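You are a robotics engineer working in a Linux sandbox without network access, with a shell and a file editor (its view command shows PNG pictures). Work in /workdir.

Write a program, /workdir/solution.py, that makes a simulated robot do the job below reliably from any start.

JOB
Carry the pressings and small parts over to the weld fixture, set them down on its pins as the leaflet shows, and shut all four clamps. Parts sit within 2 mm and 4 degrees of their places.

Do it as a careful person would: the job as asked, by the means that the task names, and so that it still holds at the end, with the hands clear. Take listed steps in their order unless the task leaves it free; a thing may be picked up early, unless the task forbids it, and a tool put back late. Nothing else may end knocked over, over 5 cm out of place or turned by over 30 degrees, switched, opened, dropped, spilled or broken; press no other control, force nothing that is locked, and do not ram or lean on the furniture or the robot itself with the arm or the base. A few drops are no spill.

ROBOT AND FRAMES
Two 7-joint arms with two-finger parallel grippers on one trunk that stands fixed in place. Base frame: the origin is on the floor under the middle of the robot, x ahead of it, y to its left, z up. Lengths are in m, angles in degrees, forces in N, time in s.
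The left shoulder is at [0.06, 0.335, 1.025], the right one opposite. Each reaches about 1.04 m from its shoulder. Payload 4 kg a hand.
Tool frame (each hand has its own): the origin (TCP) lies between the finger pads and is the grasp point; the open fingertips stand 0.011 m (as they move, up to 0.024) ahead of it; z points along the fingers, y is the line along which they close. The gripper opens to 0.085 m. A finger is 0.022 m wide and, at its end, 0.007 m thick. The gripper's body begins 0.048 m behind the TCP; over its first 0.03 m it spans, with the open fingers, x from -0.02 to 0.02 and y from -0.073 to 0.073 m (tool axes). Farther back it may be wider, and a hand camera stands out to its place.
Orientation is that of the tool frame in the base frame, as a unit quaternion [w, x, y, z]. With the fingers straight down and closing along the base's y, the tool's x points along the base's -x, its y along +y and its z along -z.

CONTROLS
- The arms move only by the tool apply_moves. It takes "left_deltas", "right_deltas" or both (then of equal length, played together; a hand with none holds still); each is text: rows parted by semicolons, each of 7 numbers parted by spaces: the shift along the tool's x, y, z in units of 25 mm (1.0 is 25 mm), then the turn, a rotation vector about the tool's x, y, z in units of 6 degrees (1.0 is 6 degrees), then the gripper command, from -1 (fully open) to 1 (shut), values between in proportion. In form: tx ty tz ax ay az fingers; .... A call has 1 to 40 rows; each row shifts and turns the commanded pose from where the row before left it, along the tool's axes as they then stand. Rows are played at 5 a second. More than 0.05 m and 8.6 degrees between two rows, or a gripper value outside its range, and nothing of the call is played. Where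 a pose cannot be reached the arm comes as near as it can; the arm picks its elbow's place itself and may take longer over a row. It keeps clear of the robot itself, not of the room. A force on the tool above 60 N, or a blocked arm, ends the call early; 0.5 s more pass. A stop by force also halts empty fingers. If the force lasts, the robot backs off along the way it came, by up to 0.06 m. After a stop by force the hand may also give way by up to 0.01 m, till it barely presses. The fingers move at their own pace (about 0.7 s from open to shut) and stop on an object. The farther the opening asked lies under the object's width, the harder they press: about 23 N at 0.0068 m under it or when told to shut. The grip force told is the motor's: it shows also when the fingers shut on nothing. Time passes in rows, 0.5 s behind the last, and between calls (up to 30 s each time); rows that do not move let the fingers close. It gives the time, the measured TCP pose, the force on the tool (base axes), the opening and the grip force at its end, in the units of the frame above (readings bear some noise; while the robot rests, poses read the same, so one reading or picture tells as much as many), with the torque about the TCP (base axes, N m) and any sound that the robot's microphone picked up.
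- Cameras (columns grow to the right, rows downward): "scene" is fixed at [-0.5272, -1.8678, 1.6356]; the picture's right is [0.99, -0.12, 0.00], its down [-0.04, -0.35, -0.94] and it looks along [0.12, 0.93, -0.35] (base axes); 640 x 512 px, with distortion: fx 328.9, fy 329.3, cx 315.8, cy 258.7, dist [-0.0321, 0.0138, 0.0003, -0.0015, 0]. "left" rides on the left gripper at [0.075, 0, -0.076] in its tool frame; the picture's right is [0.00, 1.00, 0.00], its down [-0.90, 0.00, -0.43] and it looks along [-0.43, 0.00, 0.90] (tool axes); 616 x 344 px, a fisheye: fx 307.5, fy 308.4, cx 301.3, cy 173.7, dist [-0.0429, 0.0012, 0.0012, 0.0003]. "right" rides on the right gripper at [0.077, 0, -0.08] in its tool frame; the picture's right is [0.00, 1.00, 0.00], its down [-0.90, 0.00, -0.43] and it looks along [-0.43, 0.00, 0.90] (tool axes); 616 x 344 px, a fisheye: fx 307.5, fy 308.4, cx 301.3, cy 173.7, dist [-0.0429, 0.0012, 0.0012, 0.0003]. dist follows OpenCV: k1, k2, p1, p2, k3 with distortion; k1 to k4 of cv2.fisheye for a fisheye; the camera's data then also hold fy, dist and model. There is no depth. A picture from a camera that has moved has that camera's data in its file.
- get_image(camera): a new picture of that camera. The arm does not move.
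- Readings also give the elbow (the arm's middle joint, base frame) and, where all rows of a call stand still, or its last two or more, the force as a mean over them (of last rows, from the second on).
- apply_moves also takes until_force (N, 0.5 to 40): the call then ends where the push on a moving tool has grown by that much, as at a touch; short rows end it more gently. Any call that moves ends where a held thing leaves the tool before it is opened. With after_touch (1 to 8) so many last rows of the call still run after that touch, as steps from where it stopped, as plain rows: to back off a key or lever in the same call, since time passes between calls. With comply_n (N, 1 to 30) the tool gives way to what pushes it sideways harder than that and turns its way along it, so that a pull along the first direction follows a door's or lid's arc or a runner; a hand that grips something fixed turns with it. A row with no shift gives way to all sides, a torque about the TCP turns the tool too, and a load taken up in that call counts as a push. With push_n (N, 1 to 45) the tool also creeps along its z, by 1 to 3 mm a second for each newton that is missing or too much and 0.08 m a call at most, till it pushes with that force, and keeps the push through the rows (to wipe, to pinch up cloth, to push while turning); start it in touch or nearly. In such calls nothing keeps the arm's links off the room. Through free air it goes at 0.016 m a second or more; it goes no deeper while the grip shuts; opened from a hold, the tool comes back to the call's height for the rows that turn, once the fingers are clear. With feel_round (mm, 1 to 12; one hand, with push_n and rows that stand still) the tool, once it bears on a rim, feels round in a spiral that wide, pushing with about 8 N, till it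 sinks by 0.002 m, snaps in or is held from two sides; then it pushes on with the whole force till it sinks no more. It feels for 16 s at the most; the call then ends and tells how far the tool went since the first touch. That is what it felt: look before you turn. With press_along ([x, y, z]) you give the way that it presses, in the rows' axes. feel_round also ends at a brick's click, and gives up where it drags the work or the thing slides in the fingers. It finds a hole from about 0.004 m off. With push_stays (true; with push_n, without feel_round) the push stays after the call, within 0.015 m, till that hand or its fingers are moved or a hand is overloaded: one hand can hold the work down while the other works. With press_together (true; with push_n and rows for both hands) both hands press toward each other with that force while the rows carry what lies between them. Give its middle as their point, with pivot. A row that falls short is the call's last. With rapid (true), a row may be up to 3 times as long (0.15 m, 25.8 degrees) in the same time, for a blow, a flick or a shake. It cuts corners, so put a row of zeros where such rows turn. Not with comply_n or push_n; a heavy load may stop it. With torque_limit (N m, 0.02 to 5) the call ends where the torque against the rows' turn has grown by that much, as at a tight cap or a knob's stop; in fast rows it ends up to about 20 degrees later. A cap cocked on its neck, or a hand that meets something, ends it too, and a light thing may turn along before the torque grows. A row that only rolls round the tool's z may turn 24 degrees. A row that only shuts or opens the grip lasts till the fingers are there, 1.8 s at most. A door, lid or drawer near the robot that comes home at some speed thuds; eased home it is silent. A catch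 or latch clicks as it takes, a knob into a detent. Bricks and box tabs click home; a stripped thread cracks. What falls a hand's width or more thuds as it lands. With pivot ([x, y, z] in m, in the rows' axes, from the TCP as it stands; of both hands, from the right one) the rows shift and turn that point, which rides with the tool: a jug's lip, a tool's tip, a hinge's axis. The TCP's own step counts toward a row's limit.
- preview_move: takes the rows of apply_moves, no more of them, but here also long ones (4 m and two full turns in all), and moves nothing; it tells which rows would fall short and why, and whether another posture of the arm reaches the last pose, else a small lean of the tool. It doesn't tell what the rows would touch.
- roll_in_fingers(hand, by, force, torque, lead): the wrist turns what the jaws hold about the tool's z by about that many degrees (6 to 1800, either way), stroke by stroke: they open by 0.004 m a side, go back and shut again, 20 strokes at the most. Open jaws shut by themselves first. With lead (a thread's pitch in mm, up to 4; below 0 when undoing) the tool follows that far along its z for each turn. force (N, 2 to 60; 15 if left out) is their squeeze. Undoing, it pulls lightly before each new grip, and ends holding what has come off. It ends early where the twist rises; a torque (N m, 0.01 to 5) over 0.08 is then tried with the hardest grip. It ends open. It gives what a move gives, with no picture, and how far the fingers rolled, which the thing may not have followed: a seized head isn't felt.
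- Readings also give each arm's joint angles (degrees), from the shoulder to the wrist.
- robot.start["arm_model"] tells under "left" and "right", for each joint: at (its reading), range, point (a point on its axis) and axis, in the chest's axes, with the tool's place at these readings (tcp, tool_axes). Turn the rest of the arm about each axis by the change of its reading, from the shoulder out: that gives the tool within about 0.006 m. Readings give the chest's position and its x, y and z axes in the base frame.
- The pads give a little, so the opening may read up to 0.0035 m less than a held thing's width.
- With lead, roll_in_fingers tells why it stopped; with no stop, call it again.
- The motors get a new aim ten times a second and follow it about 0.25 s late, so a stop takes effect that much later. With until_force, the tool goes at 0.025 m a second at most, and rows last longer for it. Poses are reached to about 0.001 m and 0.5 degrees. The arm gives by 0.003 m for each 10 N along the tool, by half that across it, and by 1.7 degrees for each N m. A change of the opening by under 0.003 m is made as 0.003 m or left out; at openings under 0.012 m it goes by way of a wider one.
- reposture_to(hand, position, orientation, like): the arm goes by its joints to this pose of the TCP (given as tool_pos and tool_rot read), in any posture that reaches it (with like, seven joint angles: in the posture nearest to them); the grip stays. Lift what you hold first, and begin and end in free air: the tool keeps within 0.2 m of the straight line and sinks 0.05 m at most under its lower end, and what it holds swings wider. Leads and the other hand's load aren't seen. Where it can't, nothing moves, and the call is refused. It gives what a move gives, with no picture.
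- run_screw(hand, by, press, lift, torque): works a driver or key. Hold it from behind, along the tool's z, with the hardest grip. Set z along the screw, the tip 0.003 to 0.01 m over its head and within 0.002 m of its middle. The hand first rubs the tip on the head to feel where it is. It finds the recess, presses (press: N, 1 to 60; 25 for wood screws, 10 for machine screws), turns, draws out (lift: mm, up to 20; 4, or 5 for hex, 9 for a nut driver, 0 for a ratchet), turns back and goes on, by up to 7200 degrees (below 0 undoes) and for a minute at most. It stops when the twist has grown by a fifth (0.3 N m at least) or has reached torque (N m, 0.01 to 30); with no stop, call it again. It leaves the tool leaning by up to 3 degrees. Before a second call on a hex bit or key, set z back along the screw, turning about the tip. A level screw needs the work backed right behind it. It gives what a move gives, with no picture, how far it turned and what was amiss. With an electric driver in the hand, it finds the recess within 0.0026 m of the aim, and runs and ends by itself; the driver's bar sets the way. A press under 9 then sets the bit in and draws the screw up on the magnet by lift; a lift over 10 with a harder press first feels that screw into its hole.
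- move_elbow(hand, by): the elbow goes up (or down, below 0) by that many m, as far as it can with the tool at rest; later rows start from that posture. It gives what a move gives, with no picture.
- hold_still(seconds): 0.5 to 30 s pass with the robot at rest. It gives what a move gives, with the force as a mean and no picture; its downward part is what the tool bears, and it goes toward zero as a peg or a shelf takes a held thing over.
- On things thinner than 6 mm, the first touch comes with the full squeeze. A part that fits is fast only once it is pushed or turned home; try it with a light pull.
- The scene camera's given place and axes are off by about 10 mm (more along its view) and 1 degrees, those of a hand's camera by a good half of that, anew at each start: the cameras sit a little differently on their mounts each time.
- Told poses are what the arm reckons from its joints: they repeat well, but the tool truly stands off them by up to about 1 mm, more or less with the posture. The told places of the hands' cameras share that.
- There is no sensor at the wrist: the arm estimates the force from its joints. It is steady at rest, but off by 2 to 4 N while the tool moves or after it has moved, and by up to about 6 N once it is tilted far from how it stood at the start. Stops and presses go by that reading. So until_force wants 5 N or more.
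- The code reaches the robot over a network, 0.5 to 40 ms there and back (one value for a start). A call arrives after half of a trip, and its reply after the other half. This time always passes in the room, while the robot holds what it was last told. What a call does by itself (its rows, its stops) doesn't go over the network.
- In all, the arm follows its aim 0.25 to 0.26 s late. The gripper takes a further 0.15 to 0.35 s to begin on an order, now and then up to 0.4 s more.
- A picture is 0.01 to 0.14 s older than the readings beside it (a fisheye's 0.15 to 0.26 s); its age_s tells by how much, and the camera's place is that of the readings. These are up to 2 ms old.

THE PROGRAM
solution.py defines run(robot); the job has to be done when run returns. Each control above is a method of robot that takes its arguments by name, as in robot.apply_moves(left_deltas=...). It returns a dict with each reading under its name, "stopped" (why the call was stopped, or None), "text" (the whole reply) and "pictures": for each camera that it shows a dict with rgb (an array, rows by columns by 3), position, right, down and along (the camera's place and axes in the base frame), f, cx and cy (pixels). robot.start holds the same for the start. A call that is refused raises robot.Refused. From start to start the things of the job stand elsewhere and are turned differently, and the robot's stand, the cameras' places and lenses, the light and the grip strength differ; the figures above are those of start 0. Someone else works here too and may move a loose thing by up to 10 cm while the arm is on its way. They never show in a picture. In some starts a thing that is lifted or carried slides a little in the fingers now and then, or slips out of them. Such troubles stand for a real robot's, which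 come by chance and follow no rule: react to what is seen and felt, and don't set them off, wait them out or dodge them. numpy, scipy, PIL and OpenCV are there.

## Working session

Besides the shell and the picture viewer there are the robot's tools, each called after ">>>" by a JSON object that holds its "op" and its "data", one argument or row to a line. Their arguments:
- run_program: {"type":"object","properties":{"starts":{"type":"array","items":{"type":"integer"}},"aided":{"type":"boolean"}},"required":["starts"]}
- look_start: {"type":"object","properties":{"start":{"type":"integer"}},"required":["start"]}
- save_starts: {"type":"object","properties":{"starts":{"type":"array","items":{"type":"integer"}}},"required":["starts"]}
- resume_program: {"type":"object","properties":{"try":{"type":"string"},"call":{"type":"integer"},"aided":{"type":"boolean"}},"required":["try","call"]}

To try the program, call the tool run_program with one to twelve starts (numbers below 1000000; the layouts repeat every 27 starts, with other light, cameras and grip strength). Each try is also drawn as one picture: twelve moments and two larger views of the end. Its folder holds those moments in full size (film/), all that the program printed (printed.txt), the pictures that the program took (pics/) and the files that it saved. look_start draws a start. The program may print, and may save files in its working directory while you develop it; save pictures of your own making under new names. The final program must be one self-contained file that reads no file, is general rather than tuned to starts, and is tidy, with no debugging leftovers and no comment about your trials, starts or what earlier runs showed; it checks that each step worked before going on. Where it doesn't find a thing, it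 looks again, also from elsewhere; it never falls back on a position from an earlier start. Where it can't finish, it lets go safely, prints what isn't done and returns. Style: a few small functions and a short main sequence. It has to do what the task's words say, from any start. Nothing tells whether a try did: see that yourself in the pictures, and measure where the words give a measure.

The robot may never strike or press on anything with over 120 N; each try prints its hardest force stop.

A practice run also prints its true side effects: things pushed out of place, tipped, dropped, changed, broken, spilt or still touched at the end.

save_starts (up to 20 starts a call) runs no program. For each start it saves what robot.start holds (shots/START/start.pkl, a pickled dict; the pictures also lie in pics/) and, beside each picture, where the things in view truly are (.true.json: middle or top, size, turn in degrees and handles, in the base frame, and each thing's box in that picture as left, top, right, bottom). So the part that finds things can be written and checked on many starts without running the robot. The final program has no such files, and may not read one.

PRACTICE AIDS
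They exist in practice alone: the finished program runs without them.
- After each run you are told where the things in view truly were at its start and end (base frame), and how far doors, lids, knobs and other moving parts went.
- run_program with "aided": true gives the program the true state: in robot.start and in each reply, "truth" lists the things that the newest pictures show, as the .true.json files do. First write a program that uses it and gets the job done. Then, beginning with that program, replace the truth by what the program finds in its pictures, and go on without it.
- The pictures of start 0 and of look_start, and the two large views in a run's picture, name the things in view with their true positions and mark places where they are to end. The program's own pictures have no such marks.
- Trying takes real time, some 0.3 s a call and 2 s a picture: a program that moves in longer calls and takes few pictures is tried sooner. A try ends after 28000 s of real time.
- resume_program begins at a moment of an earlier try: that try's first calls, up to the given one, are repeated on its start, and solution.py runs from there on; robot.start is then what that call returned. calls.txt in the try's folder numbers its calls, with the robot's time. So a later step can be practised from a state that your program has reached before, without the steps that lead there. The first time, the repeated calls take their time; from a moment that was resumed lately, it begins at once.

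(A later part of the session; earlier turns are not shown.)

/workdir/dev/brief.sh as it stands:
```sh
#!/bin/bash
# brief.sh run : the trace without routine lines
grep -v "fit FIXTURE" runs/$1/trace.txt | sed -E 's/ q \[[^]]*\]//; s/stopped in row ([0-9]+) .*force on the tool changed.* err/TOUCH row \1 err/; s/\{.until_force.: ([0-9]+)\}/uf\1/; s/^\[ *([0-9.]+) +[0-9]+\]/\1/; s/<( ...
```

```bash
cd /workdir && for s in 18 24 10 16 11 6; do echo "== $s"; tail -1 runs/013_start$s/trace.txt | cut -c1-14; dev/brief.sh 013_start$s | grep -E "FAIL|SOUND|found|look.*seek|look.*look_at<let_go" | grep -v -E "^[0-9]{2}\.[0-9] found" | cut -c1-190 | head -24; done
```

```text
== 18
[632.1 1262]  
210.9 look #36 right look_at<seek TRUE [-0.8 69.4 59.3] yaw 40.0 tilt 0; [-149.7 -82.6 13.3] yaw 26.0 tilt 0
216.1 look #37 right look_at<seek TRUE [-0.8 69.4 59.3] yaw 40.0 tilt 0; [-149.7 -82.6 13.3] yaw 26.0 tilt 0
216.1 found crush tube [-150.9 -83. 0.3] yaw -2.1 tilt 0.0 0.7
== 24
[797.5 1718]  
175.2 look #26 right look_at<seek TRUE [-192.6 -274.7 7.6] yaw -82.0 tilt 0
180.0 look #27 right look_at<seek TRUE [-192.6 -274.7 7.6] yaw -82.0 tilt 0
180.0 found channel [-194.6 -275.7 -0.4] yaw 8.4 tilt 0.0 0.55
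237.4 look #31 right look_at<seek TRUE [-192.6 -274.7 7.6] yaw -82.0 tilt 0
242.9 look #32 right look_at<seek TRUE [-192.6 -274.7 7.6] yaw -82.0 tilt 0
242.9 found channel [-194.6 -275.6 -0.4] yaw 8.6 tilt 0.0 0.58
491.6 move sweep<lower 31 FAIL None err [-70.6 51.5 -14.2 -11.5 -0. 62.8] F [0.5 -1.9 -1.4] w 49.6 at [51. -146. 200.] 
510.6 look #73 right look_at<seek TRUE [1.4 69.9 65.6] yaw -90.0 tilt 0; [1.4 -299.1 10.6] yaw -91.0 tilt 0
515.4 move sweep<look_at 14 FAIL None err [7.7 -0.1 5.2 -2.1 0.1 2.9] F [0.1 -3.6 -0.5] w 85.3 at [-42. -333. 188.] 
524.0 look #74 right look_at<seek TRUE [1.4 69.9 65.6] yaw -90.0 tilt 0; [1.4 -299.1 10.6] yaw -91.0 tilt 0
524.0 found seat bracket [1.3 -299.5 -0.4] yaw -0.1 tilt 0.0 0.82
602.3 move pick_up 5 FAIL stopped in row 5 (right hand): the held thing left the tool; the commanded pose is now the err [-3.4 0.2 10. 0. -0.1 0.1] F [-0.4 -1.8 -0.8] w 0.0 at [-189. -26. 19
605.9 look #89 right look_at<seek TRUE [0.4 69.9 82.6] yaw 29.0 tilt 0; [-184.3 -23.6 6.6] yaw -108.0 tilt 0
610.4 look #90 right look_at<seek TRUE [0.4 69.9 82.6] yaw 29.0 tilt 0; [-184.3 -23.6 6.6] yaw -108.0 tilt 0
610.4 found weld nut [-184.5 -24.5 -0.4] yaw 48.4 tilt 0.0 0.48
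== 10
[1033.0 1787] 
292.3 move pick_up 5 FAIL stopped in row 5 (left hand): the held thing left the tool; the commanded pose is now the err [-6. 0.6 16.4 0.5 -0.1 -0.3] F [-0.8 0.5 -1.8] w 0.0 at [-75. 310. 183
295.7 look #50 left look_at<seek TRUE [-34. 250. 10.6] yaw 128.0 tilt 180; [-63.8 -272. 10.6] yaw -58.0 tilt 0
300.3 look #51 left look_at<seek TRUE [-34. 250. 10.6] yaw 128.0 tilt 180; [-63.8 -272. 10.6] yaw -58.0 tilt 0
300.3 found seat bracket [-40. 255. -0.4] yaw 36.8 tilt 0.0 0.49
335.1 look #53 left look_at<seek TRUE [-34. 250. 10.6] yaw 128.0 tilt 180; [-63.8 -272. 10.6] yaw -58.0 tilt 0
339.5 look #54 left look_at<seek TRUE [-34. 250. 10.6] yaw 128.0 tilt 180; [-63.8 -272. 10.6] yaw -58.0 tilt 0
339.5 found seat bracket [-37.4 252.2 -0.4] yaw 38.0 tilt 0.0 0.55
385.0 look #57 left look_at<seek TRUE [-34. 250. 10.6] yaw 128.0 tilt 180; [-63.8 -272. 10.6] yaw -58.0 tilt 0
389.4 look #58 left look_at<seek TRUE [-34. 250. 10.6] yaw 128.0 tilt 180; [-63.8 -272. 10.6] yaw -58.0 tilt 0
389.4 found seat bracket [-37.3 251.7 -0.4] yaw 36.4 tilt 0.0 0.55
435.0 look #61 left look_at<seek TRUE [-34. 250. 10.6] yaw 128.0 tilt 180; [-63.8 -272. 10.6] yaw -58.0 tilt 0
439.5 look #62 left look_at<seek TRUE [-34. 250. 10.6] yaw 128.0 tilt 180; [-63.8 -272. 10.6] yaw -58.0 tilt 0
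439.5 found seat bracket [-37.4 252.2 -0.4] yaw 38.9 tilt 0.0 0.52
486.2 look #65 left look_at<seek TRUE [-34. 250. 10.6] yaw 128.0 tilt 180; [-63.8 -272. 10.6] yaw -58.0 tilt 0
490.6 look #66 left look_at<seek TRUE [-34. 250. 10.6] yaw 128.0 tilt 180; [-63.8 -272. 10.6] yaw -58.0 tilt 0
490.6 found seat bracket [-37.2 251.8 -0.4] yaw 37.0 tilt 0.0 0.57
536.6 look #69 left look_at<seek TRUE [-34. 250. 10.6] yaw 128.0 tilt 180; [-63.8 -272. 10.6] yaw -58.0 tilt 0
541.0 look #70 left look_at<seek TRUE [-34. 250. 10.6] yaw 128.0 tilt 180; [-63.8 -272. 10.6] yaw -58.0 tilt 0
541.0 found seat bracket [-38.5 250.8 -0.4] yaw 37.6 tilt 0.0 0.56
579.1 look #73 left look_at<seek TRUE [-34. 250. 10.6] yaw 128.0 tilt 180; [-63.8 -272. 10.6] yaw -58.0 tilt 0
583.5 look #74 left look_at<seek TRUE [-34. 250. 10.6] yaw 128.0 tilt 180; [-63.8 -272. 10.6] yaw -58.0 tilt 0
583.5 found seat bracket [-37.8 251.3 -0.4] yaw 37.6 tilt 0.0 0.58
629.4 look #77 left look_at<seek TRUE [-34. 250. 10.6] yaw 128.0 tilt 180; [-63.8 -272. 10.6] yaw -58.0 tilt 0
633.8 look #78 left look_at<seek TRUE [-34. 250. 10.6] yaw 128.0 tilt 180; [-63.8 -272. 10.6] yaw -58.0 tilt 0
== 16
[533.5 1193]  
131.8 move pick_up 5 FAIL stopped in row 5 (right hand): the held thing left the tool; the commanded pose is now the err [-1.2 0.1 -0.9 0.1 -0.2 0.1] F [-0.6 0.5 1.] w 0.0 at [-173. -366. 20
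139.7 look #22 right look_at<seek TRUE [-168.3 -360.2 7.5] yaw -140.0 tilt 0
144.8 look #23 right look_at<seek TRUE [-168.3 -360.2 7.5] yaw -140.0 tilt 0
144.8 found channel [-170.3 -359.4 -0.5] yaw 175.0 tilt 0.0 0.69
374.0 move sweep<close_in 21 FAIL None err [2.9 -23.5 8.8 3.9 -2.1 -1.9] F [-2. -0.1 1.1] w 85.1 at [-154. -47. 193.] 
450.1 move shut 24 uf35 FAIL None err [-9.7 0.4 4. -0.3 -1.5 0.2] F [-14.9 10. -2.7] w 17.3 at [-86. -108. 138.] 
453.2 move climb<shut 3 FAIL None err [8.2 0.3 -3.9 0.2 1.5 0.1] F [0.5 0.6 -0.7] w 36.0 at [-67. -108. 206.] 
== 11
[612.3 1339]  
582.0 move shut 12 uf35 FAIL None err [7.7 -0.8 5.4 0.2 1. -0.4] F [1.4 7.6 -8.4] w 17.5 at [1. -161. 163.] 
585.6 move climb<shut 3 FAIL None err [-7. 0.6 -4.3 -0.2 -0.8 0.5] F [-0.2 -0.6 -0.2] w 36.0 at [3. -175. 209.] 
== 6
[680.3 1474]  
168.3 look #27 right look_at<seek TRUE [-182.2 -218.8 8.] yaw 110.0 tilt 0
173.8 look #28 right look_at<seek TRUE [-182.2 -218.8 8.] yaw 110.0 tilt 0
173.8 found channel [-183.6 -219.2 -0.] yaw 20.3 tilt 0.0 0.69
343.4 move pick_up 4 FAIL stopped in row 4 (left hand): the held thing left the tool; the commanded pose is now the err [0.9 0. 0.7 0. -0.2 -0.1] F [2.4 -1.2 1.2] w 24.8 at [-54. 302. 207.] 
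347.6 look #55 left look_at<seek TRUE [-42.4 298.8 11.] yaw 74.0 tilt 0; [-20. -281.1 11.] yaw 133.0 tilt 0
352.5 move sweep<look_at 14 FAIL None err [11. 1.5 7.8 -3.5 -0. 4.8] F [1.3 2. 0.3] w 85.1 at [-28. 212. 188.] 
360.7 look #56 left look_at<seek TRUE [-42.4 298.8 11.] yaw 74.0 tilt 0; [-20. -281.1 11.] yaw 133.0 tilt 0
360.7 found seat bracket [-44. 298.1 -0.] yaw 164.5 tilt 0.0 0.8
```

```bash
cd /workdir && ls -la . src dev && wc -l src/*.py && cat src/10_geometry.py src/20_models.py
```

```text
.:
total 96
drwxr-xr-x  9 agent agent  4096 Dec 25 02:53 .
drwxr-xr-x 22 root  root   4096 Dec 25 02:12 ..
drwxr-xr-x  2 agent agent  4096 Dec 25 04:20 __pycache__
drwxr-xr-x  2 agent agent  4096 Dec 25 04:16 dev
drwxr-xr-x  2 agent agent  4096 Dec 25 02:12 pics
drwxr-xr-x 26 agent agent  4096 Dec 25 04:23 runs
drwxr-xr-x 31 agent agent  4096 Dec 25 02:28 shots
-rw-r--r--  1 agent agent 60247 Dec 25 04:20 solution.py
drwxr-xr-x  2 agent agent  4096 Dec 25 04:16 src
drwxr-xr-x  3 agent agent  4096 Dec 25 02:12 start0

dev:
total 136
drwxr-xr-x 2 agent agent 4096 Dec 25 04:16 .
drwxr-xr-x 9 agent agent 4096 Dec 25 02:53 ..
-rw-r--r-- 1 agent agent 2031 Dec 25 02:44 ba.py
-rw-r--r-- 1 agent agent 3063 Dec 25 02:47 base.py
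-rwxr-xr-x 1 agent agent  337 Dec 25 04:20 brief.sh
-rw-r--r-- 1 agent agent 1725 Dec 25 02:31 cam.py
-rw-r--r-- 1 agent agent 4724 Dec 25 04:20 dbg.py
-rw-r--r-- 1 agent agent  730 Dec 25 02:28 e1.py
-rw-r--r-- 1 agent agent 1186 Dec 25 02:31 e2.py
-rw-r--r-- 1 agent agent 2580 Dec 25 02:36 e3.py
-rw-r--r-- 1 agent agent 3192 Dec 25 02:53 e4.py
-rw-r--r-- 1 agent agent 1622 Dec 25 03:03 e5.py
-rw-r--r-- 1 agent agent  551 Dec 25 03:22 e6.py
-rw-r--r-- 1 agent agent  730 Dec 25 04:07 exp_aim.py
-rw-r--r-- 1 agent agent  240 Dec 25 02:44 he0.npy
-rw-r--r-- 1 agent agent 5284 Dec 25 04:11 lib.py
-rwxr-xr-x 1 agent agent  174 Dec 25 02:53 mk.sh
-rw-r--r-- 1 agent agent 9041 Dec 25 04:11 mock.py
-rw-r--r-- 1 agent agent  688 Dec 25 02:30 mont.py
-rw-r--r-- 1 agent agent 1088 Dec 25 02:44 ortho.py
-rw-r--r-- 1 agent agent 2851 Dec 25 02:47 shapefit.py
-rw-r--r-- 1 agent agent  895 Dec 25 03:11 t1.py
-rw-r--r-- 1 agent agent 1785 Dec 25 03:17 t2.py
-rw-r--r-- 1 agent agent  628 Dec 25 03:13 t3.py
-rw-r--r-- 1 agent agent  473 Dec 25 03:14 t4.py
-rw-r--r-- 1 agent agent 2035 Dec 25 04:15 t5.py
-rw-r--r-- 1 agent agent  878 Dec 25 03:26 t6.py
-rw-r--r-- 1 agent agent  394 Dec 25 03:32 t7.py
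-rw-r--r-- 1 agent agent  863 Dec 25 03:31 t8.py
-rw-r--r-- 1 agent agent  934 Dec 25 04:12 top.py

src:
total 76
drwxr-xr-x 2 agent agent  4096 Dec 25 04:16 .
drwxr-xr-x 9 agent agent  4096 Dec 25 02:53 ..
-rw-r--r-- 1 agent agent  5848 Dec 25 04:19 10_geometry.py
-rw-r--r-- 1 agent agent  6258 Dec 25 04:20 20_models.py
-rw-r--r-- 1 agent agent 10549 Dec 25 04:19 30_views.py
-rw-r--r-- 1 agent agent  6613 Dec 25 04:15 40_arms.py
-rw-r--r-- 1 agent agent  7972 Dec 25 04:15 50_plans.py
-rw-r--r-- 1 agent agent  9588 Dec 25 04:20 60_bench.py
-rw-r--r-- 1 agent agent  8695 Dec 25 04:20 70_job.py
  149 src/10_geometry.py
  116 src/20_models.py
  207 src/30_views.py
  146 src/40_arms.py
  156 src/50_plans.py
  183 src/60_bench.py
  195 src/70_job.py
 1152 total
from collections import namedtuple
from copy import copy
from functools import cached_property, lru_cache

import cv2
import numpy as np
from scipy.spatial import ConvexHull, cKDTree
from scipy.spatial.transform import Rotation


# ---------------------------------------------------------------- poses (4 x 4, mm and degrees)

def shift(x=0., y=0., z=0.):
    pose = np.eye(4)
    pose[:3, 3] = x, y, z
    return pose


def turn(x=0., y=0., z=0.):
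    pose = np.eye(4)
    pose[:3, :3] = Rotation.from_rotvec([x, y, z], degrees=True).as_matrix()
    return pose


def nudge(v):
    """The pose of a shift v[:3] and a rotation vector v[3:]."""
    return shift(*v[:3]) @ turn(*v[3:])


def between(a, b):
    """The nudge that leads from pose a to pose b, in a's axes."""
    d = inv(a) @ b
    return np.r_[d[:3, 3], Rotation.from_matrix(d[:3, :3]).as_rotvec(degrees=True)]


def inv(pose):
    out = np.eye(4)
    out[:3, :3] = pose[:3, :3].T
    out[:3, 3] = -pose[:3, :3].T @ pose[:3, 3]
    return out


def put(pose, points):
    return np.asarray(points, float) @ pose[:3, :3].T + pose[:3, 3]


def heading(v):
    return np.degrees(np.arctan2(v[1], v[0]))


def wrap(angle, period=360.):
    return (angle + period / 2) % period - period / 2


def tilt_of(pose):
    return np.degrees(np.arccos(np.clip(pose[2, 2], -1, 1)))


# ---------------------------------------------------------------- shapes

class Solid:
    """A convex body, with its faces as half spaces and its edges with their two normals."""

    def __init__(self, points, matched=True):
        self.points, self.matched = np.array(points, float), matched
        hull = ConvexHull(self.points)
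        self.triangles, self.planes = hull.simplices, np.unique(hull.equations.round(6), axis=0)
        self.edges = np.array([
            [*self.points[np.delete(hull.simplices[i], k)], hull.equations[i, :3], hull.equations[j, :3]]
            for i in range(len(hull.simplices)) for k, j in enumerate(hull.neighbors[i])
            if i < j and hull.equations[i, :3] @ hull.equations[j, :3] < 0.9999])

    def skin(self):
        """Points all over the surface, about 2 mm apart."""
        for corners in self.points[self.triangles]:
            a, b, c = corners[np.argsort(-np.linalg.norm(np.roll(corners, 1, 0) - np.roll(corners, 2, 0), axis=1))]
            u, v = np.meshgrid(*(np.linspace(0, 1, int(np.linalg.norm(d - a) / 2) + 2) for d in (b, c)))
            yield (a + u[..., None] * (b - a) + v[..., None] * (c - a))[u + v < 1.001]

    def hides(self, points, eye):
        depth = points @ self.planes[:, :3].T + self.planes[:, 3] + 0.3
        rate = (eye - points) @ self.planes[:, :3].T
        cross = -depth / np.where(np.abs(rate) < 1e-9, 1e-9, rate)
        enter = np.where(rate <= -1e-9, cross, 0).max(1)
        leave = np.where(rate > -1e-9, cross, 1).min(1)
        return np.maximum(enter, 0) < np.minimum(leave, 1)


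def box(x, y, z, matched=True):
    """Each side is a range, or a half width about zero."""
    x, y, z = ((-s, s) if np.isscalar(s) else s for s in (x, y, z))
    return Solid([(a, b, c) for a in x for b in y for c in z], matched)


def circle(x, y, z, radius, sides=20):
    a = np.arange(sides) * 2 * np.pi / sides
    return np.c_[x + radius * np.cos(a), y + radius * np.sin(a), np.full(sides, z)]


def post(x, y, levels, sides=20, matched=True):
    """An upright round body through (height, radius) levels."""
    return Solid(np.vstack([circle(x, y, z, r, sides) for z, r in levels]), matched)


def rim(points, up=1.):
    """The edges of a hole or a mark in a level face."""
    return np.array([[a, b, (0, 0, up), (0, 0, up / 2)] for a, b in zip(points, np.roll(points, 1, 0))])


class Shape:
    def __init__(self, solids, rims=(), spacing=3.):
        self.solids = solids
        edges = np.vstack([s.edges for s in solids if s.matched] + list(rims))
        length = np.linalg.norm(edges[:, 1] - edges[:, 0], axis=1)
        count = np.ceil(length / spacing).astype(int)
        along = np.concatenate([(np.arange(n) + .5) / n for n in count])[:, None]
        edges = np.repeat(edges, count, 0)
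        points = edges[:, 0] + along * (edges[:, 1] - edges[:, 0])
        self.points, self.normals = points, edges[:, 2:]
        self.tangents = (edges[:, 1] - edges[:, 0]) / np.repeat(length, count)[:, None]
        self.sharp = (edges[:, 2] * edges[:, 3]).sum(1) < 0.7
        self.corners = np.vstack([s.points for s in solids])
        self.middles = np.array([s.points.mean(0) for s in solids])
        self.radii = np.array([np.linalg.norm(s.points - s.points.mean(0), axis=1).max() for s in solids])

    @cached_property
    def skin(self):
        return np.vstack([points for solid in self.solids for points in solid.skin()])

    def hides(self, points, eye):
        hidden = np.zeros(len(points), bool)
        if len(points):
            middle = points.mean(0)
            sight, spread = eye - middle, np.linalg.norm(points - middle, axis=1).max()
            along = np.clip((self.middles - middle) @ sight / (sight @ sight), 0, 1)
            near = np.linalg.norm(self.middles - middle - along[:, None] * sight, axis=1) < self.radii + spread
            for k in np.flatnonzero(near):
                hidden |= self.solids[k].hides(points, eye)
        return hidden

    def holds(self, points):
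        """Which points lie well inside."""
        return np.any([(points @ s.planes[:, :3].T + s.planes[:, 3]).max(1) < -1 for s in self.solids], 0)

    def outline(self, eye):
        """Which edge points an eye sees, at a place in the shape's own frame."""
        facing = np.einsum('ijk,ik->ij', self.normals, eye - self.points) > 0
        index = np.flatnonzero(np.where(self.sharp, facing.any(1), facing[:, 0] != facing[:, 1]))
        return index[~self.hides(self.points[index], eye)]


# ---------------------------------------------------------------- the gripper, the fixture and the parts

BENCH, BENCH_EDGE, RACK_TOP = 740., -235., 24.
PIN_Y, PIN_TIP = 70., 100.
SIDES = (1, -1)
LEVER_OPEN = 95.


def fingertip(opening):
    """How far the fingertips stand ahead of the TCP."""
    return np.sqrt(57 ** 2 - (opening / 2 - 5) ** 2) - 32.3


@lru_cache(None)
def fingers(opening):
    half, tip = opening / 2, fingertip(opening)
    pads = [box(12.5, (s * (half - 1), s * (half + 10)), (tip - 40, tip + 1.5)) for s in SIDES]
    links = [box(21, (s * (half - 8), s * (half + 34)), (-60, tip - 33)) for s in SIDES]
    return pads + links


OPEN_PADS = Shape([box(11, (s * a, s * b), (fingertip(85) - 37.5, fingertip(85)))
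                   for a, b in ((42.5, 43.8), (43.8, 49.5)) for s in SIDES], spacing=1.5)


@lru_cache(None)
def hand_balls(opening):
    """The hand, its camera and the wrist as balls (x, y, z, radius) in the tool frame."""
    half, tip = opening / 2, fingertip(opening)
    finger = [(x, half + 3.5, tip - back, 3.5) for x in (-7.5, 0, 7.5) for back in (3, 9, 15, 22, 29)]
    finger += [(0, half + 8.5, tip - back, 5) for back in (10, 18, 26)]
    link = np.linspace((1.25 * half + 12, tip - 47), (56 + .15 * half, -64 - .52 * half), 4)
    finger += [(x * s, y, z, r) for s in SIDES for x, y, z, r in (
        (5, half + 8, tip - 37, 9), (9, half / 2 + 8, tip - 56, 11), *((5, y, z, 11) for y, z in link))]
    finger += [(0, 20, -68, 21), (0, 34, -88, 21), (-44, 5, -96, 15), (-44, 5, -112, 15), (55, 28, -162, 22)]
    body = [(x, y, z, 14) for x, y, z in circle(0, 0, -113, 25, 10)] + [(80, 0, -100, 24), (52, 0, -114, 14), (55, 0, -162, 22)]
    body += [(0, 0, z, r) for z, r in ((-88, 23), (-138, 40), (-180, 46), (-220, 48), (-260, 50), (-305, 55))]
    return np.array(body + [(x, s * y, z, r) for x, y, z, r in finger for s in SIDES])


def hinge(x, y, z, facing):
    """A clamp's frame: its lever turns about y, and x points in over the work."""
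    return shift(x, y, z) @ turn(z=facing)


CLAMPS = {'left front': hinge(-79, 108, 60, 0), 'right front': hinge(-79, -108, 60, 0),
          'left end': hinge(0, 168, 88, -90), 'right end': hinge(0, -168, 88, 90)}
LEVER = Shape([post(0, 0, [(32.3, 6.5), (37, 8.4), (80, 8.4), (85.3, 5.5)]), box(6, 4, (0, 36), False),
               box((-6, 60), 5, 7, False), box((46, 62), 8, (-19, 16), False)], spacing=2)


def lever_pose(clamp, angle):
    return CLAMPS[clamp] @ turn(y=-angle)


def fixture_solids():
    solids = [box((-101, 91), 189, (0, 16))]
    for s in SIDES:
        solids += [box(45.7, (s * 100, s * 124), (16, 32.5)), box(14.7, (s * 154, s * 182.5), (16, 66)),
                   box((-93, -65.5), (s * 93.3, s * 122.8), (16, 38)),
                   post(0, s * PIN_Y, [(16, 15.9), (22, 15.9)]), post(0, s * PIN_Y, [(22, 10.9), (40.5, 10.9)]),
                   post(0, s * PIN_Y, [(40.5, 4.5), (84, 4.5), (PIN_TIP, 1.3)])]
        solids += [box((t * 21, t * 45), (s * 101.2, s * 122.9), (32.5, 40.5)) for t in SIDES]
        solids += [post(x, s * 172, [(16, 5.3), (20, 5.3)], 12) for x in (-85, 75)]
        for x, y in ((-61.6, s * 35), (69.4, s * 122)):
            solids += [post(x, y, [(16, 10.8), (19, 10.8)]), post(x, y, [(19, 8.9), (74, 8.9), (88, 4.6)])]
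    return solids + [Solid(put(pose, box(13, 12, (-22, 9)).points), False) for pose in CLAMPS.values()]


def walls(foot, head, thickness, length):
    """A pair of sloping walls along y, each from an outer (x, z) at its foot to one at its head."""
    return [Solid([(s * (x - d), y, z) for x, z in (foot, head) for d in (0, thickness) for y in (length, -length)])
            for s in SIDES]


def pin_holes(z, radius):
    return [rim(circle(0, s * PIN_Y, z, radius)) for s in SIDES]


FIXTURE = Shape(fixture_solids(), spacing=4)
FLOOR = Shape(
    [Solid([(5 + s * x, t * y, z) for x, y in ((55, 132), (52.7, 137.7), (47, 140))
            for s in SIDES for t in SIDES for z in (0, 2)]), box((60.3, 62.3), 106, (2, 26))],
    pin_holes(2, 4.7) + [rim(circle(0, 0, 2, 8.7)), rim(np.array([(43, 18, 2), (43, -18, 2), (54.6, -18, 2), (54.6, 18, 2)]))])
CHANNEL = Shape([box(12.8, 95, (0, 1.5))] + walls((14.3, 0), (15.6, 16), 1.5, 95), pin_holes(1.5, 4.9), 2.5)
TUBE = Shape([post(0, 0, [(0, 8.65), (26, 8.65)])], [rim(circle(0, 0, 26, 5.5))], 1.5)
CROSS = Shape(
    [Solid([(s * x, t * 130, z) for x, z in ((23.8, 2), (18.6, 30)) for s in SIDES for t in SIDES]), box(40, 130, (0, 2))],
    pin_holes(30, 4.8) + [rim(circle(0, s * 25, 30, 7.8)) for s in SIDES])
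BRACKET = Shape([box(21.5, 20, (20, 22))] + walls((25.3, 0), (21.5, 20), 2, 20), [rim(circle(0, 0, 22, 5))], 1.5)
NUT = Shape([post(0, 0, [(0, 12.6), (3, 12.6)]), post(0, 0, [(3, 10.7), (13, 10.7)], 6)], [rim(circle(0, 0, 13, 5.4, 6))], 1.5)
RACKS = Shape([part for y, half in ((390, 54), (-385, 45)) for part in (
    box(110, (y - 15, y + 15), (0, 7)), *(box((s * 85, s * 105), (y - half, y + half), (0, RACK_TOP)) for s in SIDES))])

# A grip pinches at x, from the height low up to top, the fingers tilted toward one of the bearings.
Grip = namedtuple('Grip', 'x low top bearings width wide')
# period: the turn after which a part looks the same. roll: how far it may lean as it goes down the pins.
Kind = namedtuple('Kind', 'name shape seats period roll warm lies grips')


def on_pins(z):
    return [shift(0, s * PIN_Y, z) for s in SIDES]


ON_RACK = [shift(z=RACK_TOP), shift(z=14) @ turn(x=10), shift(z=14) @ turn(x=-10), shift(),
           shift(z=13) @ turn(y=14), shift(z=13) @ turn(y=-14)]
KINDS = [
    Kind('floor pressing', FLOOR, [shift(z=42)], 360, 10, False, ON_RACK, [Grip(61.3, 4.5, 26, (90, -90), 2, 24)]),
    Kind('channel', CHANNEL, [shift(z=44)], 180, 10, False, [shift()], [Grip(0, 4, 16, (90,), 31, 46)]),
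    Kind('crush tube', TUBE, on_pins(45.5), 15, 0, True, [shift()], [Grip(0, 14, 26, (0,), 17.3, 31)]),
    Kind('cross member', CROSS, [shift(z=44)], 180, 7, False, ON_RACK, [Grip(0, 12, 22, (90,), 44, 60)]),
    Kind('seat bracket', BRACKET, on_pins(54), 180, 0, False, [shift()],
         [Grip(0, 7, 16, (90,), 48, 64), Grip(0, 14, 22, (0,), 40, 55)]),
    Kind('weld nut', NUT, on_pins(76), 60, 0, True, [shift()], [Grip(0, 4.5, 13, (0, 15, 30, 45), 22, 34)])]
```

```bash
cd /workdir && cat src/30_views.py src/40_arms.py
```

```text
# ---------------------------------------------------------------- pictures and edge fitting

class View:
    """A hand camera's picture. mount is that camera's own, shared correction."""

    def __init__(self, picture, mount, tool, opening):
        self.rgb = picture['rgb']
        self.smooth = cv2.GaussianBlur(self.rgb.astype(np.float32), (0, 0), 0.6)
        self.focal = np.array([picture['f'], picture['fy']])
        self.centre = np.array([picture['cx'], picture['cy']])
        self.dist = np.array(picture['dist'])
        axes = np.array([picture['right'], picture['down'], picture['along']]).T
        self.told = shift(*np.array(picture['position']) * 1000)
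        self.told[:3, :3] = Rotation.from_matrix(axes).as_matrix()
        self.mount, self.tool, self.opening = mount, tool, opening
        self.clear = self.mask_of_fingers()

    @property
    def pose(self):
        return self.told @ nudge(self.mount)

    def pixels(self, local):
        off = np.hypot(local[..., 0], local[..., 1]) + 1e-9
        angle = np.arctan2(off, local[..., 2])
        bent = angle * np.polyval(np.r_[self.dist[::-1], 1], angle ** 2)
        return self.centre + self.focal * local[..., :2] * (bent / off)[..., None]

    def project(self, points):
        return self.pixels(put(inv(self.pose), points))

    def mask_of_fingers(self):
        mask = np.zeros(self.rgb.shape[:2], np.uint8)
        cv2.circle(mask, tuple(self.centre.astype(int)), 295, 1, -1)
        mask[:3] = mask[-3:] = 0
        for solid in fingers(round(self.opening)):
            cv2.fillConvexPoly(mask, cv2.convexHull(self.project(put(self.tool, solid.points)).round().astype(np.int32)), 0)
        return mask

    def of_hand(self):
        """The same view in the tool's frame, with the fingers in it."""
        view = copy(self)
        view.told, view.clear = inv(self.tool) @ self.told, np.ones_like(self.clear)
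        return view

    def shows(self, points, covers=()):
        """Which points lie in the picture, behind neither the fingers nor one of the covers (shape, pose)."""
        index = np.flatnonzero(self.sample(self.project(points)[None], self.clear)[0] if len(points) else [])
        for shape, pose in covers:
            index = index[~shape.hides(put(inv(pose), points[index]), put(inv(pose), self.pose[:3, 3]))]
        return index

    def sample(self, pixels, image=None):
        pixels = pixels.astype(np.float32)
        return cv2.remap(self.smooth if image is None else image, pixels[..., 0], pixels[..., 1],
                         cv2.INTER_LINEAR, borderMode=cv2.BORDER_REPLICATE)


def match_edges(view, shape, pose, reach, covers=()):
    """For each edge point in sight, the colour step across it within reach pixels.

    Gives the points' indices, their normals and matches in the picture, and the matches' weights.
    """
    index = shape.outline(put(inv(pose), view.pose[:3, 3]))
    index = index[view.shows(put(pose, shape.points[index]), covers)]
    points = shape.points[index]
    if len(points) == 0:
        return index, np.zeros((0, 2)), np.zeros((0, 2)), np.zeros(0)
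    pixels = view.project(put(pose, points))
    along = view.project(put(pose, points + .1 * shape.tangents[index])) - pixels
    along /= np.linalg.norm(along, axis=1, keepdims=True) + 1e-12
    across = along[:, ::-1] * (1, -1)
    steps = np.arange(-reach - 1, reach + 1.1, .5)
    line = pixels[:, None] + steps[:, None] * across[:, None]
    profile = sum(view.sample(line + side * along[:, None]) for side in (-1.5, 0, 1.5)) / 3
    slope = np.linalg.norm(profile[:, 2:] - profile[:, :-2], axis=2)
    slope *= np.sqrt(40 / (profile.mean((1, 2))[:, None] + 10))
    before, here, after = slope[:, :-2], slope[:, 1:-1], slope[:, 2:]
    merit = np.sqrt(here) * ((here >= before) & (here > after)) * np.exp(-(steps[2:-2] / reach) ** 2)
    best = np.arange(len(points)), merit.argmax(1)
    bend = np.minimum(before[best] - 2 * here[best] + after[best], -1e-6)
    offset = steps[2:-2][best[1]] + np.clip((before[best] - after[best]) / bend / 4, -.25, .25)
    weight = np.clip((here[best] - 3) / 8, 0, 1) * (merit[best] > 0)
    return index, across, pixels + offset[:, None] * across, weight


def agreement(tangents, found):
    """The share of edge points found, for the level direction of edges that fares worst."""
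    weighted, total = (tangents.T * found) @ tangents, tangents.T @ tangents
    shares = np.linalg.eigvals(np.linalg.solve(total + 15 * np.eye(2), weighted + 15 * found.mean() * np.eye(2)))
    return float(shares.real.min())


def fit(shape, pose, views, slack, covers=(), reaches=(6, 4, 3, 2, 2), about=None, mount_slack=(0,) * 6):
    """Moves a shape onto its edges in the views. slack is how far it may go, as a nudge of the frame about.

    With mount_slack the camera's mount is solved too. Gives the pose and its agreement, nan if it is out of sight.
    """
    mount, about = views[0].mount, pose if about is None else about
    slack, rest = np.r_[slack, mount_slack], inv(about) @ pose
    free, state = np.flatnonzero(slack), np.r_[np.zeros(6), mount]

    def misses(s):
        seen = [put(inv(v.told @ nudge(v.mount + s[6:] - mount)) @ about @ nudge(s[:6]) @ rest, shape.points[m[0]])
                for v, m in zip(views, matches)]
        return np.concatenate([((v.pixels(p) - m[2]) * m[1]).sum(1) for v, p, m in zip(views, seen, matches)])

    for reach in reaches:
        matches = [match_edges(v, shape, about @ nudge(state[:6]) @ rest, reach, covers) for v in views]
        index, strength = (np.concatenate([m[k] for m in matches]) for k in (0, 3))
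        if len(index) < 20:
            return pose, np.nan
        miss = misses(state)
        slopes = np.array([misses(state + .01 * np.eye(12)[k]) - miss for k in free]).T / .01
        step = np.zeros(len(free))
        for _ in range(6):
            weight = strength / (1 + ((miss + slopes @ step) / (.25 * reach)) ** 2)
            normal = slopes.T @ (slopes * weight[:, None]) + np.diag(slack[free] ** -2.)
            step = -np.linalg.solve(normal, slopes.T @ (weight * miss) + state[free] / slack[free] ** 2)
        state[free] += step
        mount[:] = state[6:]
    pose = about @ nudge(state[:6]) @ rest
    return pose, agreement(shape.tangents[index] @ pose[:2, :3].T, strength * (np.abs(misses(state)) < 1.))


def warmth(rgb):
    """Near 1 for red, orange, copper and gold, 0 for grey under any tint."""
    return np.clip(((rgb[..., 0] - rgb[..., 2]) / (rgb[..., 0] + 15.) - .25) * 3, 0, 1)


def warm_patches(flat):
    return cv2.GaussianBlur(warmth(flat), (0, 0), 1.5)


def edge_directions(flat):
    """A complex number for each cell: its size is the edge's clarity, its angle twice the edge's normal."""
    flat = np.log(flat + 20)
    d = cv2.Sobel(flat, -1, 0, 1) + 1j * cv2.Sobel(flat, -1, 1, 0)
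    doubled = (d * d).sum(2)
    d = cv2.GaussianBlur(np.dstack([doubled.real, doubled.imag, (np.abs(d) ** 2).sum(2)]), (0, 0), .7)
    return (d[..., 0] + 1j * d[..., 1]) / (d[..., 2] + .25)


class Ground:
    """A feature of the views, mapped onto level planes about a frame, for a search within a rectangle."""

    def __init__(self, views, feature, frame, half, cell, border):
        self.views, self.feature, self.frame, self.cell, self.fields = views, feature, frame, cell, {}
        self.border = b = int(border / cell)
        self.cells = np.stack(np.meshgrid(*(np.arange(-h - b * cell, h + b * cell + 1, cell) for h in half), indexing='ij'), -1)
        self.grid = self.cells[b:-b, b:-b]

    def field(self, z):
        if z not in self.fields:
            points = put(self.frame, np.dstack([self.cells, np.full(self.cells.shape[:2], z)]))
            total, count = np.zeros(points.shape[:2], np.complex64), np.full(points.shape[:2], .05, np.float32)
            for view in self.views:
                seen = np.nonzero(view.sample(view.project(points[::8, ::8]), view.clear))
                if len(seen[0]):
                    part = tuple(slice(max(0, 8 * k.min() - 8), 8 * k.max() + 8) for k in seen)
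                    pixels, sight = view.project(points[part]), view.pose[:3, 3] - points[part]
                    near = (300 * sight[..., 2] / (sight ** 2).sum(2)) ** 2 * view.sample(pixels, view.clear)
                    total[part] += near * self.feature(view.sample(pixels))
                    count[part] += near
            self.fields[z] = total / count
        return self.fields[z]

    def scores(self, points, marks):
        total, (rows, columns) = np.zeros(self.grid.shape[:2], np.complex64), self.grid.shape[:2]
        for (x, y, z), mark in zip(points, marks):
            i, j = self.border + round(x / self.cell), self.border + round(y / self.cell)
            total += self.field(round(z / 2 / self.cell) * 2 * self.cell)[i:i + rows, j:j + columns] * np.complex64(mark)
        return total.real / len(points)

    def search(self, template, yaws, count, apart):
        """The best (score, level pose) of a template, which gives its points and their marks for a turn."""
        best, best_yaw = np.full(self.grid.shape[:2], -1.), np.zeros(self.grid.shape[:2])
        for yaw in yaws:
            score = self.scores(*template(turn(z=yaw)))
            best_yaw[score > best], best = yaw, np.maximum(score, best)
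        found = []
        for _ in range(count):
            at = np.unravel_index(best.argmax(), best.shape)
            found.append((best[at], self.frame @ shift(*self.grid[at]) @ turn(z=best_yaw[at])))
            best[np.linalg.norm(self.grid - self.grid[at], axis=2) < apart] = -1
        return found


def edge_template(shape, lie):
    index = shape.outline(put(inv(lie), (0, 0, 5000)))
    index = index[np.abs(shape.tangents[index] @ lie[2, :3]) < .5]
    flat = shape.tangents[index] @ lie[:2, :3].T
    rarity = np.cumsum((flat @ np.linalg.inv(flat.T @ flat) * flat).sum(1) ** .7)
    index = index[np.searchsorted(rarity, np.linspace(0, rarity[-1], 90))]

    def template(spin):
        x, y = (spin @ lie)[:2, :3] @ shape.tangents[index].T
        return put(spin @ lie, shape.points[index]), -(x - 1j * y) ** 2
    return template


def paint_template(spin):
    """The fixture's red handles and orange blocks."""
    handles = [put(lever_pose(clamp, LEVER_OPEN), (0, 0, r)) for clamp in CLAMPS for r in (42, 55, 68, 80)]
    blocks = [(x, s * y, z) for s in SIDES for x, y, z in ((-10, 112, 32), (10, 112, 32), (0, 168, 45), (-79, 108, 30))]
    return put(spin, handles + blocks), np.ones(len(handles + blocks))


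# ---------------------------------------------------------------- the arms

WRIST, FOLDED, STRETCHED = 309.5, 275., 729.
CAMERA = shift(76, 0, -78) @ turn(y=-25.5)


def lean(bearing, tilt):
    """A tool's turn: the fingers tilt out from the vertical toward a bearing, the camera on their outer side."""
    return turn(z=bearing) @ turn(y=-tilt) @ turn(x=180)


def strides(a, b, step):
    """How many rows of a length it takes from one pose to another."""
    d = between(a, b)
    return max(np.linalg.norm(d[:3]) / step, np.linalg.norm(d[3:]) / 6)


def path_through(poses, step):
    """The poses on straight lines from the first through the others, without the first."""
    legs = [(a, between(a, b), int(np.ceil(strides(a, b, step) - 1e-3))) for a, b in zip(poses, poses[1:])]
    return [a @ nudge(d * (k + 1) / count) for a, d, count in legs for k in range(count)] or poses[-1:]


class Arm:
    def __init__(self, robot, name, readings):
        self.robot, self.name, self.readings = robot, name, readings
        self.side = 1 if name == 'left' else -1
        self.shoulder = np.array([60., 335. * self.side, 1025.])
        self.mount, self.parked = np.zeros(6), False
        self.aim, self.asked = self.tool, 85.

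    def read(self, what):
        return np.array(self.readings[f'{self.name}_{what}'])

    @property
    def tool(self):
        pose = shift(*self.read('tool_pos') * 1000)
        pose[:3, :3] = Rotation.from_quat(np.roll(self.read('tool_rot'), -1)).as_matrix()
        return pose

    @property
    def opening(self):
        return float(self.read('width')) * 1000

    def holds(self, width):
        return abs(self.opening - width) < min(6, width / 2)

    def stretch(self, pose):
        return np.linalg.norm(put(pose, (0, 0, -WRIST)) - self.shoulder)

    def reaches(self, pose, margin=0.):
        return FOLDED + margin < self.stretch(pose) < STRETCHED - margin

    def twist(self, pose):
        """How far the hand is turned from pointing straight away from the shoulder."""
        return wrap(heading(pose[:3, 1]) + 90 - heading(put(pose, (0, 0, -WRIST)) - self.shoulder))

    def strain(self, pose):
        """A cost that grows toward the limits of the arm's joints."""
        twist = abs(self.twist(pose))
        return (twist / 60) ** 2 + max(0, self.stretch(pose) - 680) / 20 if twist < 125 else np.inf

    def rows(self, poses):
        steps = [between(a, b) / (25, 25, 25, 6, 6, 6) for a, b in zip([self.aim] + poses, poses)]
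        text = '; '.join(' '.join(f'{v:.5f}' for v in (*s, 1 - self.asked / 42.5)) for s in steps)
        return {f'{self.name}_deltas': text}

    def play(self, poses, **options):
        """Moves through the poses, a row each. True if the hand came to the last."""
        for batch in (poses[k:k + 40] for k in range(0, len(poses), 40)):
            self.readings.update(self.robot.apply_moves(**self.rows(batch), **options))
            miss = between(batch[-1], self.tool)
            if self.readings['stopped'] or np.linalg.norm(miss[:3]) > 8 or np.linalg.norm(miss[3:]) > 5:
                self.aim = self.tool
                return False
            self.aim = batch[-1]
        return True

    def go(self, *goals, step=30., **options):
        """Moves through the goals on straight lines."""
        return self.play(path_through([self.aim, *goals], step), **options)

    def feel(self, *goals, force=10):
        """Moves slowly, and stops at a touch."""
        return self.go(*goals, step=5., until_force=force)

    def climb(self, way):
        """Follows what is left of a way that leads upward."""
        return self.go(*(pose for pose in way if pose[2, 3] > self.tool[2, 3] + 3))

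    def sweep(self, goal):
        """A long move in free air: the wrist goes straight, and the hand turns by way of the front."""
        ends = [pose @ shift(z=-WRIST) for pose in (self.aim, goal)]
        wrists = [end[:3, 3] - self.shoulder for end in ends]
        turns = [heading(wrist) + self.twist(pose) for wrist, pose in zip(wrists, (self.aim, goal))]
        leans = [turn(z=-angle) @ shift(*-end[:3, 3]) @ end for angle, end in zip(turns, ends)]
        poses = []
        for s in np.linspace(0, 1, 200):
            wrist = wrists[0] + s * (wrists[1] - wrists[0])
            wrist[:2] *= max(1, np.sqrt(max(0, (FOLDED + 60 * np.sin(np.pi * s)) ** 2 - wrist[2] ** 2)) / np.hypot(*wrist[:2]))
            poses.append(shift(*self.shoulder + wrist) @ turn(z=turns[0] + s * (turns[1] - turns[0]))
                         @ leans[0] @ nudge(s * between(*leans)) @ shift(z=WRIST))
        count = 1 + np.floor(199 * max(strides(a, b, 30) for a, b in zip(poses, poses[1:])))
        rows = [poses[round(k)] for k in np.linspace(0, 199, int(count) + 1)[1:-1]] + [goal]
        return self.play(rows) or not self.readings['stopped'] and self.reposture(goal)

    def reposture(self, pose):
        """Goes to a pose by the joints, into the arm's plain posture."""
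        plain = [-heading(pose[:3, 3] - self.shoulder), 20, 0, 90, 0, 50, 0]
        try:
            self.readings.update(self.robot.reposture_to(
                hand=self.name, position=list(pose[:3, 3] / 1000), like=plain,
                orientation=list(np.roll(Rotation.from_matrix(pose[:3, :3]).as_quat(), 1))))
        except self.robot.Refused:
            return False
        self.aim = self.tool
        return not self.readings['stopped']

    def grip(self, opening):
        self.asked = opening
        self.go(self.aim)

    def park(self):
        """Draws the hand back beside the robot."""
        home = shift(280, 540 * self.side, 1060) @ lean(42 * self.side, 20)
        if self.tool[2, 3] < 1000:
            self.sweep(home)
        self.parked = self.reposture(home)

    def viewpoint(self, target, distance, swing=0., roll=0., least_tilt=25):
        """The nearest and most upright tool pose in reach from which the camera faces a target, or None."""
        for far in (distance, distance + 60, distance + 150):
            for tilt in range(least_tilt, 71, 5):
                pose = lean(heading(target - self.shoulder) + swing, tilt) @ turn(z=roll)
                pose[:3, 3] = target - put(pose @ CAMERA, (0, 0, far))
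                if self.reaches(pose, 20) and pose[2, 3] > BENCH + 185:
                    return pose
        return None

    def look(self):
        self.readings.update(self.robot.hold_still(seconds=.5))
        self.aim = self.tool
        picture = self.robot.get_image(camera=self.name)['pictures'][self.name]
        return View(picture, self.mount, self.tool, self.opening)
```

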